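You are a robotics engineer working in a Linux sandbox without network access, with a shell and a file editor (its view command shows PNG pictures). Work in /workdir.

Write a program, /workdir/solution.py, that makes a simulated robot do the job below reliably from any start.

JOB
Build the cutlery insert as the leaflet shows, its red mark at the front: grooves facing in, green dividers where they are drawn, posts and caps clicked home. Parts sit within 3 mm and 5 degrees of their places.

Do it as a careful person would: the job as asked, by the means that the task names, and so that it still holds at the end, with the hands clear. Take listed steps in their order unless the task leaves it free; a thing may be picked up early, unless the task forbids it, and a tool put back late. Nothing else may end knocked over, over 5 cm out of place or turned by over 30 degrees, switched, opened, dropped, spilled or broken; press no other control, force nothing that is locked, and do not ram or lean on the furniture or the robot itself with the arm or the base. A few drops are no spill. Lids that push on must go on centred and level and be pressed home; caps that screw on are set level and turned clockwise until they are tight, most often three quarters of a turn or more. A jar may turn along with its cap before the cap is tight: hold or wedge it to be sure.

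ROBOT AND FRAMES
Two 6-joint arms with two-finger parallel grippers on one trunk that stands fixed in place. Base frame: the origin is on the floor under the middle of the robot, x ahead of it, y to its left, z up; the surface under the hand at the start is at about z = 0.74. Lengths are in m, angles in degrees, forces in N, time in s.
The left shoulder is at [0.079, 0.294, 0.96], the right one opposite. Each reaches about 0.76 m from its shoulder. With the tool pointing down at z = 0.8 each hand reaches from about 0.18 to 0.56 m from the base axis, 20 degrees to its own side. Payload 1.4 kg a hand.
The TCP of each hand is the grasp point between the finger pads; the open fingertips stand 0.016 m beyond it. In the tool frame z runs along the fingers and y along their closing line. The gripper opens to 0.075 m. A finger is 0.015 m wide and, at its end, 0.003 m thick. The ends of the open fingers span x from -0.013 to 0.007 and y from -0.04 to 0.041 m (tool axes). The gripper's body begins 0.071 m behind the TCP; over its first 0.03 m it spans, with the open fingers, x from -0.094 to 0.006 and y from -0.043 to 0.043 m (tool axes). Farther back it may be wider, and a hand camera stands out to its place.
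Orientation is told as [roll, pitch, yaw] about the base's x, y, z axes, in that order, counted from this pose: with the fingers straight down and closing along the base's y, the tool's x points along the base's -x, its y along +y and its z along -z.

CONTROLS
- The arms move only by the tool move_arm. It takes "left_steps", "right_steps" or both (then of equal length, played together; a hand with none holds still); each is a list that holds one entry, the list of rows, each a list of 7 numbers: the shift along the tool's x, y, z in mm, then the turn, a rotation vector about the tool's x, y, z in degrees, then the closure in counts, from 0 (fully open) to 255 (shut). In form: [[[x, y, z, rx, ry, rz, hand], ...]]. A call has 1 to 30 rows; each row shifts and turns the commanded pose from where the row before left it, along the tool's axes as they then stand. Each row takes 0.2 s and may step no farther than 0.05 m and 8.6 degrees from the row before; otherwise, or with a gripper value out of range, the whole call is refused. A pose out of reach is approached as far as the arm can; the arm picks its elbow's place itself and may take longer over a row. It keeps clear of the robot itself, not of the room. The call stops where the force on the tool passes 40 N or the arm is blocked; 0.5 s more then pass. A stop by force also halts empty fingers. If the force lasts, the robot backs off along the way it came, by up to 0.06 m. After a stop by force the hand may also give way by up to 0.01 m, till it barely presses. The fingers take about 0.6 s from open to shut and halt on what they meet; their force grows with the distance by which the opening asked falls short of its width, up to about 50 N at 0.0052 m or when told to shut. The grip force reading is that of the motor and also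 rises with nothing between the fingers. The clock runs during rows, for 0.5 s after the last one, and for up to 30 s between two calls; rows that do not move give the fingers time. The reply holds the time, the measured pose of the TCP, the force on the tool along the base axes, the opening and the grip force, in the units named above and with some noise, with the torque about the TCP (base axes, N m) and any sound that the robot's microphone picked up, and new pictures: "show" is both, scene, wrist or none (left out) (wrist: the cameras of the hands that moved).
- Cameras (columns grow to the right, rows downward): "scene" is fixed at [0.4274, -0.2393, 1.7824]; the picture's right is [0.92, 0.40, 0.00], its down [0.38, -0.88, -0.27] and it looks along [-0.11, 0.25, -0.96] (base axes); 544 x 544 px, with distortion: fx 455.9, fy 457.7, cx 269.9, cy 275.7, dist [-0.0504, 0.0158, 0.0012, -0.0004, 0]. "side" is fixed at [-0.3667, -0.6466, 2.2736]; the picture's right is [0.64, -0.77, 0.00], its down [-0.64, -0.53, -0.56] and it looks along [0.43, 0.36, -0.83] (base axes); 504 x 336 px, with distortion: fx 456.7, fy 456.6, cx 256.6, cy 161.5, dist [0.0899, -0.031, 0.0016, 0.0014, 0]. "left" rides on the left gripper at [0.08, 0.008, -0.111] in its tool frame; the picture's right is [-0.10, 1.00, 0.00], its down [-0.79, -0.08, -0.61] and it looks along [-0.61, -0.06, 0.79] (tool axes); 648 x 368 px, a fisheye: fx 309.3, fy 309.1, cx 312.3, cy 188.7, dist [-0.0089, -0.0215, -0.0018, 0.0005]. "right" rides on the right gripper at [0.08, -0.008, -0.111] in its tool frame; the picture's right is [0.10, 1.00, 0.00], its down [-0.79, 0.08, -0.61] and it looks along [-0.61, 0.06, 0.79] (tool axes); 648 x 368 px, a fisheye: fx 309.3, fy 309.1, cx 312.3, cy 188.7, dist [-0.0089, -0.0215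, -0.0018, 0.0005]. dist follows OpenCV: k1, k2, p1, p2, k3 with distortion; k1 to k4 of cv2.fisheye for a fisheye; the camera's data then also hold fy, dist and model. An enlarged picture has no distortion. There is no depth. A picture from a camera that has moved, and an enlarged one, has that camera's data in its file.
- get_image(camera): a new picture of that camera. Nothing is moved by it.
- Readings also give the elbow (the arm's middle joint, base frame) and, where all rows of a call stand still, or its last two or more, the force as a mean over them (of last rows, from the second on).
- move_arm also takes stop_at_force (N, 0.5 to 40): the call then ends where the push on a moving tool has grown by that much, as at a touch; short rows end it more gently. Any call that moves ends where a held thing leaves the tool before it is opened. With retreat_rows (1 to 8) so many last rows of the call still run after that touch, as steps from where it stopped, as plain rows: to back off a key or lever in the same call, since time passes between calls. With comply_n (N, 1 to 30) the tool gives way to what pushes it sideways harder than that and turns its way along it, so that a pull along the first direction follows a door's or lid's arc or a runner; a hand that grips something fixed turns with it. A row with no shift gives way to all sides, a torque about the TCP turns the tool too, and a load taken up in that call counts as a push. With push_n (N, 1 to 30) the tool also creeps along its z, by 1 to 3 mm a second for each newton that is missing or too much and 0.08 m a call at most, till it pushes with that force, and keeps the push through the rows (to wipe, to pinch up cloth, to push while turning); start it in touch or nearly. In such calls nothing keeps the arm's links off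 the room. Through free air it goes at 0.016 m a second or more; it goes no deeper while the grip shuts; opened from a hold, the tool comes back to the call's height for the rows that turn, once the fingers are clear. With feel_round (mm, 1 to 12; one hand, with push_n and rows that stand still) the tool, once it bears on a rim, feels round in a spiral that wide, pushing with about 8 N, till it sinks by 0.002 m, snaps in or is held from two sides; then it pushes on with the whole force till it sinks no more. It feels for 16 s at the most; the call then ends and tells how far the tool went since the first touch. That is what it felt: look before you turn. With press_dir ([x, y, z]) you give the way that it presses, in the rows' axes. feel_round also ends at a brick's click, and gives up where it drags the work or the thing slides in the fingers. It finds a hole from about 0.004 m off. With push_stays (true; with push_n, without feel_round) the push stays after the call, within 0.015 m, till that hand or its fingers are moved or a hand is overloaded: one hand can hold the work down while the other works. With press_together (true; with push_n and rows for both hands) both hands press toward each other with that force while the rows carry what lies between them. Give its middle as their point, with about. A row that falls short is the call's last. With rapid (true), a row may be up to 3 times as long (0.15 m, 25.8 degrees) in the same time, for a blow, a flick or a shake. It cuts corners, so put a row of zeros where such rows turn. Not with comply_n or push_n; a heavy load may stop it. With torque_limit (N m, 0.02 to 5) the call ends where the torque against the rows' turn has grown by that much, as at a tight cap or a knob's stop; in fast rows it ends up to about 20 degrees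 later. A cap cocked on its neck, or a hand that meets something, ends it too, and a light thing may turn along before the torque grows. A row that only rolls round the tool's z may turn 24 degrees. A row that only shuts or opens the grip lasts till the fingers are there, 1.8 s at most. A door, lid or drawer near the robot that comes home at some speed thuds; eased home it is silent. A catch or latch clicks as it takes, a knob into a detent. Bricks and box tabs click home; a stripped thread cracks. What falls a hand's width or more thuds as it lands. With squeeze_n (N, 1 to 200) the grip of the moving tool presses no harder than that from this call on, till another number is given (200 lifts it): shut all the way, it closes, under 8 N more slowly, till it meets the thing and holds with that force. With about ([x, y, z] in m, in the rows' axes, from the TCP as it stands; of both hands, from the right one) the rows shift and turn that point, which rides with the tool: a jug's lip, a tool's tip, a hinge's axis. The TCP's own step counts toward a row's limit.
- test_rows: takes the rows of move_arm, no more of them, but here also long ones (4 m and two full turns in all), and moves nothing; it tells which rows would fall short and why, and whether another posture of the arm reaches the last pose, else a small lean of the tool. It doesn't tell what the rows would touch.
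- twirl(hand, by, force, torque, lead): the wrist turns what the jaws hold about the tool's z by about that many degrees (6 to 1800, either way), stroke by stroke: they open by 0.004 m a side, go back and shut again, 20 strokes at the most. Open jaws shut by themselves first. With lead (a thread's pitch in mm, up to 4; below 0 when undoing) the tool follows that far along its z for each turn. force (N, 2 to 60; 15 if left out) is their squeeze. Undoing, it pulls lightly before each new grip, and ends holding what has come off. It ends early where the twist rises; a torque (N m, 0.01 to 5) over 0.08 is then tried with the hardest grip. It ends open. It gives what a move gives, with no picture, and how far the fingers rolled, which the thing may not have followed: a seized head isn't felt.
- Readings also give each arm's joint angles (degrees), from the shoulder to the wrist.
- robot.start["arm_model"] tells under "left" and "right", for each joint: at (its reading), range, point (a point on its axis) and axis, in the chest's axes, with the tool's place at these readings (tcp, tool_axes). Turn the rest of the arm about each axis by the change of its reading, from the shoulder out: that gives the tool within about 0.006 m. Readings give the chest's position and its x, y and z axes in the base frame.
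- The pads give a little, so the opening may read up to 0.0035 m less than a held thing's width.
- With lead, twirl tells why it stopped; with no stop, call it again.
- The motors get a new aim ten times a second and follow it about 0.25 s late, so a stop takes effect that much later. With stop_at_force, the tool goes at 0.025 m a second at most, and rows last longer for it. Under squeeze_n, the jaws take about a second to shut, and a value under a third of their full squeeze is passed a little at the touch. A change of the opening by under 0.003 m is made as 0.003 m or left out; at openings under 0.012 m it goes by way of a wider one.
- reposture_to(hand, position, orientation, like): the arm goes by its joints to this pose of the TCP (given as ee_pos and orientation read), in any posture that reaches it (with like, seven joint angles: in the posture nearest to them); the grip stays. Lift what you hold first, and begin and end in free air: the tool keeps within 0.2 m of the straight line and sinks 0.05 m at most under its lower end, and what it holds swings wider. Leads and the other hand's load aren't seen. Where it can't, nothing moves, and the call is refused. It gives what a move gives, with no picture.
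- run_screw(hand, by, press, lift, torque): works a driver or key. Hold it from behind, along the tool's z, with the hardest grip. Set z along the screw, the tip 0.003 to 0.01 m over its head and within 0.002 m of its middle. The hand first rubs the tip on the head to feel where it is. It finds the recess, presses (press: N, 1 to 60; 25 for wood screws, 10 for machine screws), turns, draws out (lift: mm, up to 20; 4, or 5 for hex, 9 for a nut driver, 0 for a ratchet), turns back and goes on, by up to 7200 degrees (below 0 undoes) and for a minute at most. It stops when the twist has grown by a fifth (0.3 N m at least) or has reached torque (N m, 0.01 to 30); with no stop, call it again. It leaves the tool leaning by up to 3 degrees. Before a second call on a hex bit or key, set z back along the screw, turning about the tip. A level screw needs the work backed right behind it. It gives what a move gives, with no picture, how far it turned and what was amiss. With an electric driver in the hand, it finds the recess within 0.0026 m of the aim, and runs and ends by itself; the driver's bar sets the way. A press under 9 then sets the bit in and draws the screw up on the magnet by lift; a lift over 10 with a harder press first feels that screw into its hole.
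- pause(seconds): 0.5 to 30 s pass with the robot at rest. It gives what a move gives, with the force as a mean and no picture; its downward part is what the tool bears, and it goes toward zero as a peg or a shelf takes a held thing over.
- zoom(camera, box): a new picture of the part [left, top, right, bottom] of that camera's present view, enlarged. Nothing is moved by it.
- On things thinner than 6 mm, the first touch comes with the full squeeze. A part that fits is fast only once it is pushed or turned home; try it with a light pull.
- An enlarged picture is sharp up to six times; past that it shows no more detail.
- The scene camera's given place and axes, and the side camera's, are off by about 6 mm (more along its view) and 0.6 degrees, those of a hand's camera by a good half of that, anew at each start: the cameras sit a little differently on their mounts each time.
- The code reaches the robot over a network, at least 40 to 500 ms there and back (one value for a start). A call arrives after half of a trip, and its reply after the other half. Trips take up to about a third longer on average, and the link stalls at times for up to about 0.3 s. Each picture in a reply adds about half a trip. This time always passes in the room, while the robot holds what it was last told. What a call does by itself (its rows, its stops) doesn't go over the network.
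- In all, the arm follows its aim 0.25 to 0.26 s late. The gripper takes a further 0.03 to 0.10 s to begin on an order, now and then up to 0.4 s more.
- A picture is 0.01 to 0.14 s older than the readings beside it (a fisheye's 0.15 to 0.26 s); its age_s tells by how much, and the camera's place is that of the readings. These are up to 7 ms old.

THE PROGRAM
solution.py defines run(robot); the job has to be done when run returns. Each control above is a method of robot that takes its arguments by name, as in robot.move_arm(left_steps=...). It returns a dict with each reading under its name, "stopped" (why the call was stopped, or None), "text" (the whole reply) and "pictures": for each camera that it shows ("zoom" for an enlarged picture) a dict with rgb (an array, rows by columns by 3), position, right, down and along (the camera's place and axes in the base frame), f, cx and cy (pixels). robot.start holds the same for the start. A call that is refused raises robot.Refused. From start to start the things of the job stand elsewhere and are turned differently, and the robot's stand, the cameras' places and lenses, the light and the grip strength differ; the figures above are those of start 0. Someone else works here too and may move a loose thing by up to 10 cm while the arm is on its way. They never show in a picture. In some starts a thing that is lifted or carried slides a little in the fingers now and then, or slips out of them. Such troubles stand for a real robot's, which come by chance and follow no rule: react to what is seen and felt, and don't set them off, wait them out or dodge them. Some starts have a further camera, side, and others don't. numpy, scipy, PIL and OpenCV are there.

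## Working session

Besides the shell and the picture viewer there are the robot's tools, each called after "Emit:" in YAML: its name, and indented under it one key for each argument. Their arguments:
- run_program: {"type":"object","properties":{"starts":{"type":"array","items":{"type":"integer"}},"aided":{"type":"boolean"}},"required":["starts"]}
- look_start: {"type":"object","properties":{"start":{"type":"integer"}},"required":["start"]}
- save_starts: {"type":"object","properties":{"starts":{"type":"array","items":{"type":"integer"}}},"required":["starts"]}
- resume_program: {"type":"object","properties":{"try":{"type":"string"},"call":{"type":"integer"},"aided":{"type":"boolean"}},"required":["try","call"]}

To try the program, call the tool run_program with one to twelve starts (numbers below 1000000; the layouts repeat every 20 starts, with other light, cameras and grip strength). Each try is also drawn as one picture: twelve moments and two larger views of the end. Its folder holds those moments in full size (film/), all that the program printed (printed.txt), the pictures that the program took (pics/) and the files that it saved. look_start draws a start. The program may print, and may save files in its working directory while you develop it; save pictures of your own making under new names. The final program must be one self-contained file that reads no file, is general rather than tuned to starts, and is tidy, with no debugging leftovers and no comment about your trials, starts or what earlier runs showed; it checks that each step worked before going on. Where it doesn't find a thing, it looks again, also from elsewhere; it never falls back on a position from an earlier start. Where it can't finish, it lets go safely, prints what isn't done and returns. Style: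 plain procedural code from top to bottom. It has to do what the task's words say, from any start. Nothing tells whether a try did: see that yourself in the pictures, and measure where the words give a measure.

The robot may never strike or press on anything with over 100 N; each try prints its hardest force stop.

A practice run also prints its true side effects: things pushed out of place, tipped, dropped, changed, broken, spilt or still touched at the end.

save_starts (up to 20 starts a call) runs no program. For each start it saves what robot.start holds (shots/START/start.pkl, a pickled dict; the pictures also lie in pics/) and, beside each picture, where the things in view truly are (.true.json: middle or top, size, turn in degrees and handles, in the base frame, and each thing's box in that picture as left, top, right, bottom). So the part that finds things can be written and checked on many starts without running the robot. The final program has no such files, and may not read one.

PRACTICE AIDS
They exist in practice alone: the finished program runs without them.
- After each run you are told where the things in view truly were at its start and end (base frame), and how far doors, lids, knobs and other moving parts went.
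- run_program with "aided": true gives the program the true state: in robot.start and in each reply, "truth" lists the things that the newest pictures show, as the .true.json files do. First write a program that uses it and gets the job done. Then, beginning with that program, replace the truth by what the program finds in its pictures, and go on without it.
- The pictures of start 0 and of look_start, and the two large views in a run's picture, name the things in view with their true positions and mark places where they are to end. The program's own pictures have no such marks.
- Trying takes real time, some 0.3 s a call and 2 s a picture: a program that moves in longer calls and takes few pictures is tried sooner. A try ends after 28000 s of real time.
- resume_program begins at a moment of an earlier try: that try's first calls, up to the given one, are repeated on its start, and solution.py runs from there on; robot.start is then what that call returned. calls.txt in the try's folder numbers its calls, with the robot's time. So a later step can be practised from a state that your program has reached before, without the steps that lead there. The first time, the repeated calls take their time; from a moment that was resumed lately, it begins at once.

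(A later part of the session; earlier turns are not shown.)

View /workdir/v/a.png

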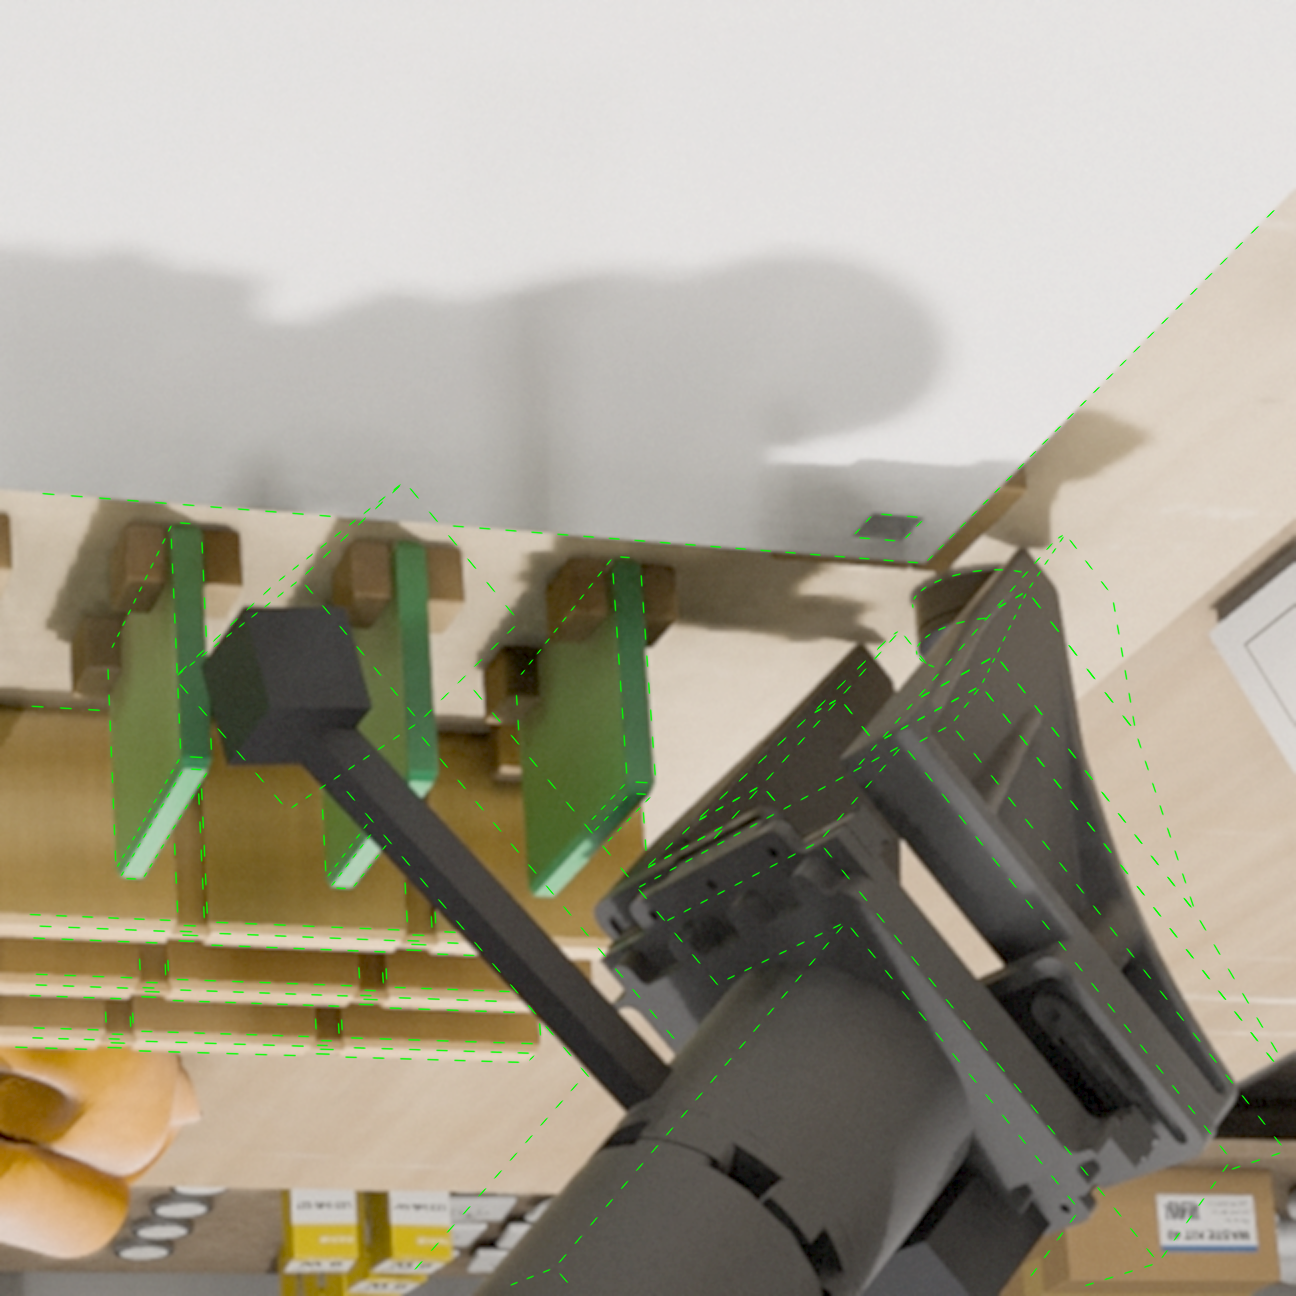

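```bash
cd /workdir; ls; ls src dev runs; wc -l src/*.py
```

```text
dev
pics
runs
shots
solution.py
src
start0
v
dev:
base.py
blk.py
build.sh
debug.py
e2.py
e3.py
e4.py
e5.py
e6.py
e7.py
geo.py
j.py
k0.py
kin.py
kinlib.py
lf.py
lf2.py
m1.py
m10.py
m11.py
m12.py
m2.py
m3.py
m4.py
m5.py
m6.py
m7.py
m8.py
m9.py
mos.py
off.py
plan.py
plot.py
r1.py
show.py
st.py
sub.py
t1.py
t2.py
t3.py
t4.py
t5.py
t6.py
util.py
vis.py
x1.py
x2.py
x3.py
x4.py
x5.py
x6.py

runs:
002_start8
003_start0
003_start1
003_start10
003_start17
003_start4
003_start5
004_start19
005_start1
005_start2
006_start3
007_start1
008_start1
009_start1
009_start14
010_start14
011_start1
012_start0
013_start1
013_start8
014_start1
015_start1
016_start1
017_start1
017_start8
018_start22
018_start23
018_start24
018_start25
018_start28
018_start30
018_start31
018_start33
018_start34
018_start36
018_start37
018_start39
019_start26
019_start27
019_start29
019_start31
019_start32
019_start33
019_start35
019_start38
020_start22
020_start25
020_start26
020_start27
020_start28
020_start29
020_start30
020_start31
020_start32
020_start33
020_start35
020_start39
021_start30

src:
10_frames.py
20_shapes.py
30_arm.py
40_vision.py
50_motion.py
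60_look.py
65_hunt.py
70_plan.py
80_handle.py
85_caps.py
90_run.py
   71 src/10_frames.py
  160 src/20_shapes.py
  166 src/30_arm.py
  190 src/40_vision.py
  154 src/50_motion.py
  117 src/60_look.py
  128 src/65_hunt.py
  103 src/70_plan.py
  244 src/80_handle.py
   74 src/85_caps.py
  113 src/90_run.py
 1520 total
```

```bash
cd /workdir; cat src/10_frames.py src/20_shapes.py src/30_arm.py
```

```text
"""Builds the cutlery insert.

Everything is reckoned in the kit's frame: its origin lies under the middle of the base plate, on the
board, with x away from the red mark and z up. Lengths are in metres, joint angles in degrees.
"""
from contextlib import suppress
from functools import lru_cache
from itertools import product
from types import SimpleNamespace

import cv2
import numpy as np
from numpy.linalg import inv, norm
from scipy.spatial.transform import Rotation

MM = 0.001
DEG = np.pi / 180
world = SimpleNamespace(snaps=0, setbacks=0, busy=None)


class Trouble(Exception):
    """A step that could not be done."""


# ---------------------------------------------------------------- frames

def turn(axis, degrees):
    """Rotation matrices about the x, y or z axis."""
    return Rotation.from_rotvec(np.multiply.outer(degrees, np.eye(3)['xyz'.index(axis)]) * DEG).as_matrix()


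def pose(position=(0, 0, 0), rotation=np.eye(3)):
    position, rotation = np.asarray(position, float), np.asarray(rotation)
    frame = np.zeros(np.broadcast_shapes(position.shape[:-1], rotation.shape[:-2]) + (4, 4))
    frame[..., :3, :3], frame[..., :3, 3], frame[..., 3, 3] = rotation, position, 1
    return frame


def twist(six):
    return pose(six[..., :3], Rotation.from_rotvec(six[..., 3:]).as_matrix())


def untwist(frame):
    return np.r_[frame[:3, 3], Rotation.from_matrix(frame[:3, :3]).as_rotvec()]


def offset(goal, now):
    """Shift and turn from one frame to another, along the kit's axes."""
    return np.r_[goal[:3, 3] - now[:3, 3], Rotation.from_matrix(goal[:3, :3] @ now[:3, :3].T).as_rotvec()]


def apply(frame, points):
    return np.asarray(points) @ frame[:3, :3].T + frame[:3, 3]


def carried(doubt, frame):
    """The doubt of a twist about a frame, as that of a twist about the origin."""
    rotation = frame[:3, :3]
    adjoint = np.block([[rotation, np.cross(frame[:3, 3], rotation.T).T], [np.zeros((3, 3)), rotation]])
    return adjoint @ doubt @ adjoint.T


def raised(frame, height):
    return pose((0, 0, height)) @ frame


def spread(x, y, z, roll, pitch, yaw):
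    """Six sizes given in millimetres and degrees."""
    return np.array([x * MM, y * MM, z * MM, roll * DEG, pitch * DEG, yaw * DEG])


# ---------------------------------------------------------------- shapes (drawn in millimetres)

def rectangle(x0, x1, y0, y1):
    (x0, x1), (y0, y1) = sorted((x0, x1)), sorted((y0, y1))
    return np.array([[x0, y0], [x1, y0], [x1, y1], [x0, y1]], float)


def square(half):
    return rectangle(-half, half, -half, half)


def circle(radius):
    angles = np.arange(20) * np.pi / 10
    return radius * 1.008 * np.c_[np.cos(angles), np.sin(angles)]


def level(outline, z):
    return np.c_[outline, np.full(len(outline), z)] * MM


def rim(outline, z):
    """The edges round an outline at one height."""
    return np.stack([level(outline, z), np.roll(level(outline, z), -1, 0)], 1)


def uprights(outline, z0, z1):
    return np.stack([level(outline, z0), level(outline, z1)], 1)


def solid(outline, z0, z1, upper=None):
    """The six outward planes of a block between two rectangles."""
    low, high = level(outline, z0), level(outline if upper is None else upper, z1)
    sides = np.cross(np.roll(low, -1, 0) - low, high - low)
    normals = np.r_[sides / norm(sides, axis=1, keepdims=True), [[0, 0, -1], [0, 0, 1]]]
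    return np.c_[normals, -(normals * np.r_[low, low[:1], high[:1]]).sum(1)]


def dots(edges, spacing):
    """Points along edges."""
    return np.concatenate([np.linspace(a, b, int(norm(b - a) / spacing) + 2) for a, b in edges])


def shape(edges, solids, outline, z0, z1):
    """What is seen of a part (edges), what it hides (solids) and the room that it takes (hull, dots)."""
    frame = np.concatenate([rim(outline, z0), rim(outline, z1), uprights(outline, z0, z1)])
    return SimpleNamespace(edges=np.concatenate(edges), solids=np.array(solids), hull=solid(outline, z0, z1),
                           dots=dots(frame, 10 * MM), half=outline.max(0) * MM, top=z1 * MM)


def slab(length, thickness, bevel, grooves=(), groove_width=0, groove_depth=0, faces=()):
    """A wall or divider, 50 high, that runs along x; its origin is the middle of its lower edge."""
    def outline(inset):
        x, y, gap = length / 2 - inset, thickness / 2 - inset, groove_width / 2 + inset
        floor = thickness / 2 - groove_depth
        points = []
        for s in (-1, 1):
            points.append([s * x, s * y])
            for at in sorted(grooves if s in faces else (), reverse=s > 0):
                points += [[at + s * gap, s * y], [at + s * gap, s * floor],
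                           [at - s * gap, s * floor], [at - s * gap, s * y]]
            points.append([-s * x, s * y])
        return np.array(points)

    x, y = length / 2, thickness / 2
    cuts = [-x] + [at + s * groove_width / 2 for at in grooves for s in (-1, 1)] + [x]
    solids = [solid(rectangle(-x, x, -y + groove_depth * (-1 in faces), y - groove_depth * (1 in faces)), 2.2, 47.8)]
    for a, b in zip(cuts[::2], cuts[1::2]):
        solids += [solid(rectangle(a, b, -y, y), 2.2, 47.8),
                   solid(rectangle(a + bevel, b - bevel, bevel - y, y - bevel), 0, 50)]
    edges = [rim(outline(bevel), 50), rim(outline(0), 47.8), uprights(outline(0), 2.2, 47.8), rim(outline(bevel), 0)]
    return shape(edges, solids, rectangle(-x, x, -y, y), 0, 50)


def post():
    """A corner post; its origin is the middle of the shoulder above its peg."""
    edges = [rim(square(7.2), 50), rim(square(3.7), -9), uprights(square(5), -6.8, 0)]
    solids = [solid(square(7.2), 0, 50), solid(square(3.2), 50, 57), solid(square(5), -6.8, 0), solid(square(3.7), -9, 0)]
    for sx, sy in product((-1, 1), repeat=2):
        column = rectangle(5.3 * sx, 13 * sx, 5.3 * sy, 13 * sy)
        tip = rectangle(6.25 * sx, 12.05 * sx, 6.25 * sy, 12.05 * sy)
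        edges += [rim(tip, 50), rim(column, 47.8), uprights(column, 0, 47.8), rim(column, 0)]
        solids += [solid(column, 0, 47.8), solid(tip, 0, 50)]
    return shape(edges, solids, square(13), -9, 57)


def cap():
    solids = [solid(rectangle(-x, x, -y, y), 0, 10.4) for x, y in ((13.5, 3.6), (12.1, 7), (9.9, 9.9), (7, 12.1), (3.6, 13.5))]
    return shape([rim(circle(14), 0), rim(circle(14), 10.4)], solids, square(14), 0, 12)


def plate():
    outline = rectangle(-122, 122, -152, 152)
    holes = [rim(square(5.3) + (108 * sx, 138 * sy), 10) for sx, sy in product((-1, 1), repeat=2)]
    return shape([rim(outline, 10)] + holes, [solid(outline, 0, 10)], outline, 0, 10)


def finger(side, opening):
    """Cross-sections of a finger in the tool's frame, from its root to its tip."""
    inner = side * opening / 2
    return [(rectangle(x, 7, inner, inner + side * thickness), z)
            for x, thickness, z in ((-98, 32, -70), (-98, 30, -56), (-57, 24, -42), (-29, 10, -10), (-9, 3, 16))]


def hand_blocks(opening):
    """The fingers, the gripper's body, the wrist and the camera, each as two cross-sections."""
    blocks = [pair for side in (-1, 1) for pair in zip(finger(side, opening), finger(side, opening)[1:])]
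    for outline, z0, z1 in ((rectangle(-96, 8, -44, 44), -101, -70), (rectangle(-80, -8, -36, 36), -200, -101),
                            (rectangle(-10, 80, -14, 14), -132, -116), (rectangle(72, 104, -24, 24), -138, -106)):
        blocks.append(((outline, z0), (outline, z1)))
    return blocks


SHAPES = {
    'plate': plate(),
    'post': post(),
    'cap': cap(),
    'long wall': slab(261, 10, 0.95, (-69, 0, 69), 10.6, 4, (1,)),
    'short wall': slab(201, 10, 0.95, (-52, 0, 52), 6.6, 3, (1,)),
    'pale divider': slab(213, 10, 0.95, (-52, 0, 52), 6.6, 3, (-1, 1)),
    'green divider': slab(64, 6, 0.6),
}
CLICKING = ('post', 'cap')
LINK_SOLIDS = {1: solid(rectangle(-45, 45, -55, 55), -45, 310), 2: solid(rectangle(-45, 290, -50, 50), -45, 105),
               3: solid(rectangle(-50, 50, -50, 50), -110, 45)}


def spot(x, y, z=0, yaw=0):
    return pose(np.array([x, y, z]) * MM, turn('z', yaw))


RACKS = {
    'post': [spot(-105 + 62 * i, 192, 10) for i in range(4)],
    'long wall': [spot(30, 321), spot(30, 362)],
    'short wall': [spot(0, 239), spot(0, 280)],
    'pale divider': [spot(0, y) for y in (-280, -321, -362)],
    'green divider': [spot(-110 + 45 * i, -212, 0, 90) for i in range(5)],
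}


LEAFLET = pose((0.222, 0, 0), turn('y', -60))
SURROUNDINGS = [solid(rectangle(-900, 900, -900, 900), -200, -12), solid(rectangle(-140, 193, -375, 375), -12, 0),
                solid(rectangle(-20, 300, -215, 215), -200, 0) @ inv(LEAFLET),
                solid(rectangle(-130, 112, 178, 375), 0, 14), solid(rectangle(112, 172, 305, 375), 0, 14),
                solid(rectangle(-125, 85, -255, -172), 0, 14), solid(rectangle(-118, 118, -375, -265), 0, 14)]
ROBOT_STAND = solid(rectangle(-300, 180, -470, 470), 0, 850)


def place_for(frame, entry=0, turns=(0,), final=False, leans=(0,)):
    """Where a part can go: it meets its slot or hole this much higher, and may be turned by any of the turns."""
    return SimpleNamespace(frame=frame, entry=entry * MM, turns=turns, final=final, leans=leans)


def new_part(kind, frame, entry=0):
    """A part with its pose, the slack of that pose, and its home: the place where it last stood."""
    slack = {'plate': np.zeros(6), 'post': spread(0.8, 0.8, 0.4, 0.7, 0.7, 1),
             'cap': spread(2, 2, 0.4, 0.3, 0.3, 0.3)}.get(kind, spread(0.8, 0.8, 0.4, 0.7, 0.2, 0.3))
    return SimpleNamespace(kind=kind, shape=SHAPES[kind], pose=frame, slack=slack, home=place_for(frame, entry),
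                           clicked=False, done=False)


# ---------------------------------------------------------------- the arms' geometry

SIDE = {'left': 1, 'right': -1}
DOWN = np.diag([-1., 1, -1])
UPPER_ARM, FOREARM, WRIST, TOOL = 0.264, (0.245, 0.06), 0.074, (0.044, 0, 0.1663)
LIMITS = np.array([[-148, -88, 2, -88, 2, -118], [173, 118, 175, 88, 178, 118]])
STIFFNESS = np.array([80, 80, 80, 10, 10, 10]) * DEG
FRICTION = np.array([0.25, 0.95, 0.6, 0.55, 0.55, 0.5])
SCATTER = spread(0.5, 0.5, 0.5, 0.12, 0.12, 0.12)


def links(hand, q):
    """The frames of the six links and of the tool, in the robot's frame."""
    s = SIDE[hand]
    frame, frames = np.eye(4), []
    for shift, axis, angle in (((0.06, 0.3 * s, 0.96), 'z', -s * q[0]), ((0.02, 0, 0), 'y', q[1]),
                               ((0, 0, UPPER_ARM), 'y', q[2] - 90), ((FOREARM[0], 0, FOREARM[1]), 'y', q[3] - 90),
                               ((0, 0, -WRIST), 'x', s * (q[4] - 90)), ((0, 0, 0), 'z', s * q[5])):
        frame = frame @ pose(shift, turn(axis, angle))
        frames.append(frame)
    return np.array(frames + [frame @ pose(DOWN @ TOOL, DOWN)])


def jacobian(hand, frames, point):
    """Shift and turn of a point of the tool for a degree of each joint."""
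    s = SIDE[hand]
    axes = frames[range(6), :3, [2, 1, 1, 1, 0, 2]] * np.array([-s, 1, 1, 1, s, s])[:, None]
    return np.c_[np.cross(axes, point - frames[:6, :3, 3]), axes].T * DEG


def solve_joints(hand, tools):
    """Joint angles for tool frames in the robot's frame; the elbow is straight where they are out of reach."""
    s = SIDE[hand]
    x, y, z = np.moveaxis(tools[..., :3, :3], -1, 0)
    wrist = tools[..., :3, 3] - tools[..., :3, :3] @ TOOL - (0.06, 0.3 * s, 0.96)
    heading = np.arctan2(wrist[..., 1], wrist[..., 0])
    ahead = np.stack([np.cos(heading), np.sin(heading), 0 * heading], -1)
    lean = np.arctan2((z * ahead).sum(-1), -z[..., 2])
    q5 = 90 + s * np.arcsin(np.clip(np.cross(ahead, z)[..., 2], -1, 1)) / DEG
    axis5 = ahead * np.cos(lean)[..., None] + np.multiply.outer(np.sin(lean), (0, 0, 1))
    q6 = s * np.arctan2(-(y * axis5).sum(-1), -(x * axis5).sum(-1)) / DEG
    out = (wrist * ahead).sum(-1) - 0.02 - WRIST * np.sin(lean)
    up = wrist[..., 2] + WRIST * np.cos(lean)
    a, b = UPPER_ARM, norm(FOREARM)
    bend = np.arccos(np.clip((out ** 2 + up ** 2 - a * a - b * b) / (2 * a * b), -1, 1))
    q2 = (np.arctan2(out, up) - np.arctan2(b * np.sin(bend), a + b * np.cos(bend))) / DEG
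    q3 = (bend + np.arctan2(FOREARM[1], FOREARM[0])) / DEG
    return np.stack([-s * heading / DEG, q2, q3, 180 - lean / DEG - q2 - q3, q5, q6], -1)


def joint_room(q):
    """Degrees left to the nearest joint limit or to a nearly straight elbow."""
    return np.minimum(np.minimum(q - LIMITS[0], LIMITS[1] - q).min(-1), q[..., 2] - 28)


def read_tool(reply, hand):
    rotation = Rotation.from_euler('xyz', reply[hand + '_orientation'], degrees=True).as_matrix()
    return pose(reply[hand + '_ee_pos'], rotation @ DOWN)


def read_joints(reply, hand):
    """The rounded joint readings, made finer with those of the tool and the elbow."""
    q = np.delete(reply[hand + '_joint angles'], 2).astype(float)
    frames = links(hand, q)
    weight = 1 / spread(0.1, 0.1, 0.1, 0.045, 0.045, 0.045)
    slopes = np.r_[jacobian(hand, frames, frames[6, :3, 3]) * weight[:, None],
                   jacobian(hand, frames, frames[2, :3, 3])[:3] * [1, 1, 0, 0, 0, 0] / (0.2 * MM), np.eye(6) / 0.035]
    misses = np.r_[offset(read_tool(reply, hand), frames[6]) * weight,
                   (reply[hand + '_elbow'] - frames[2, :3, 3]) / (0.2 * MM), np.zeros(6)]
    return q + np.linalg.lstsq(slopes, misses, rcond=None)[0]


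# ---------------------------------------------------------------- where a hand truly is
# A Kalman filter learns each arm's errors from its camera's views of the kit.

BASE, ZEROS, SAG, PLAY, MOUNT, LOCAL = slice(0, 6), slice(6, 12), slice(12, 18), slice(18, 24), slice(24, 30), slice(30, 36)
LOCAL_SPREAD = spread(0.7, 0.7, 0.7, 0.15, 0.15, 0.15)
ERROR_SPREAD = np.r_[spread(12, 12, 8, 0.4, 0.4, 1), [1.5, 1.5, 1.5, 2, 2, 2], [0, 0.15, 0.15, 0.7, 1.5, 0],
                     [0.06, 0, 0, 0.15, 0.15, 0.15], spread(0.7, 0.7, 0.7, 0.4, 0.4, 0.4), LOCAL_SPREAD]
FIRST_PLAY = 0.12


def new_arm(hand, start):
    tool = read_tool(start, hand)
    errors = np.zeros(36)
    errors[PLAY][0] = FIRST_PLAY
    return SimpleNamespace(hand=hand, q=read_joints(start, hand), aim=tool, slack=np.zeros(6),
                           lead=np.array([-FRICTION, FRICTION]), closure=0, opening=start[hand + '_grip_width'],
                           mount=inv(tool) @ camera_frame(start['pictures'][hand]), errors=errors,
                           doubt=np.diag(ERROR_SPREAD ** 2), part=None, held=None, width=0)


def weight_torques(hand, q):
    """Rough torques of the arm's own weight on its joints."""
    frames = links(hand, q)
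    at = frames[:, :3, 3]
    masses = ((1.2, 2, (at[1] + at[2]) / 2), (1.0, 3, (at[2] + at[3]) / 2), (0.45, 4, at[4]),
              (0.9, 6, apply(frames[6], (-0.044, 0, -0.11))))
    return sum(-9.81 * mass * jacobian(hand, frames, point)[2] / DEG * (np.arange(6) < joints)
               for mass, joints, point in masses)


def joint_errors(arm, q, errors, torques):
    resting = np.where(abs(torques) > 0.1, np.sign(torques), arm.slack)
    return errors[ZEROS] + errors[SAG] * torques + errors[PLAY] * resting


def true_tool(arm, q=None, errors=None, torques=None):
    """The tool's frame in the kit's frame."""
    q = arm.q if q is None else q
    errors = arm.errors if errors is None else errors
    torques = weight_torques(arm.hand, q) if torques is None else torques
    tool = links(arm.hand, q + joint_errors(arm, q, errors, torques))[6]
    return twist(errors[BASE]) @ world.base @ tool @ twist(errors[LOCAL])


def true_camera(arm, errors=None, torques=None):
    errors = arm.errors if errors is None else errors
    return true_tool(arm, None, errors, torques) @ twist(errors[MOUNT]) @ arm.mount


def camera_slopes(arm):
    """How the camera's frame depends on each error."""
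    torques = weight_torques(arm.hand, arm.q)
    back = inv(true_camera(arm, None, torques))
    return np.array([untwist(back @ true_camera(arm, arm.errors + step, torques)) for step in np.eye(36) * 1e-5]).T / 1e-5


def learn_camera(arm, seen, doubt):
    """Takes in where the camera was seen to be."""
    before = arm.errors
    for _ in range(2):
        slopes = camera_slopes(arm)
        gain = arm.doubt @ slopes.T @ inv(slopes @ arm.doubt @ slopes.T + doubt)
        arm.errors = before + gain @ (untwist(inv(true_camera(arm)) @ seen) + slopes @ (arm.errors - before))
    arm.doubt = arm.doubt - gain @ slopes @ arm.doubt
    arm.doubt = (arm.doubt + arm.doubt.T) / 2


def joints_for(arm, tools):
    """The joint readings at which the tool is truly at these frames."""
    tools = inv(twist(arm.errors[BASE]) @ world.base) @ tools @ inv(twist(arm.errors[LOCAL]))
    q = solve_joints(arm.hand, tools)
    near = q if q.ndim == 1 else arm.q
    return q - joint_errors(arm, near, arm.errors, weight_torques(arm.hand, near - arm.errors[ZEROS]))


def shoulder(arm):
    return apply(twist(arm.errors[BASE]) @ world.base, (0.06, 0.3 * SIDE[arm.hand], 0.96))


def take_readings(reply):
    world.reply = reply
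    world.snaps += any(sound in reply['text'] for sound in ('snap', 'click'))
    for arm in world.arms.values():
        q = read_joints(reply, arm.hand)
        arm.slack = np.clip(arm.slack - (q - arm.q) / FIRST_PLAY * (abs(q - arm.q) > 0.03), -1, 1)
        kept = np.ones(36)
        kept[LOCAL] = np.exp(-norm(q - arm.q) / 25)
        arm.errors = arm.errors * kept
        arm.doubt = arm.doubt * np.outer(kept, kept) + np.diag((1 - kept ** 2) * ERROR_SPREAD ** 2)
        arm.q, arm.opening = q, reply[arm.hand + '_grip_width']
        if arm.part:
            arm.part.pose = true_tool(arm) @ arm.held
```

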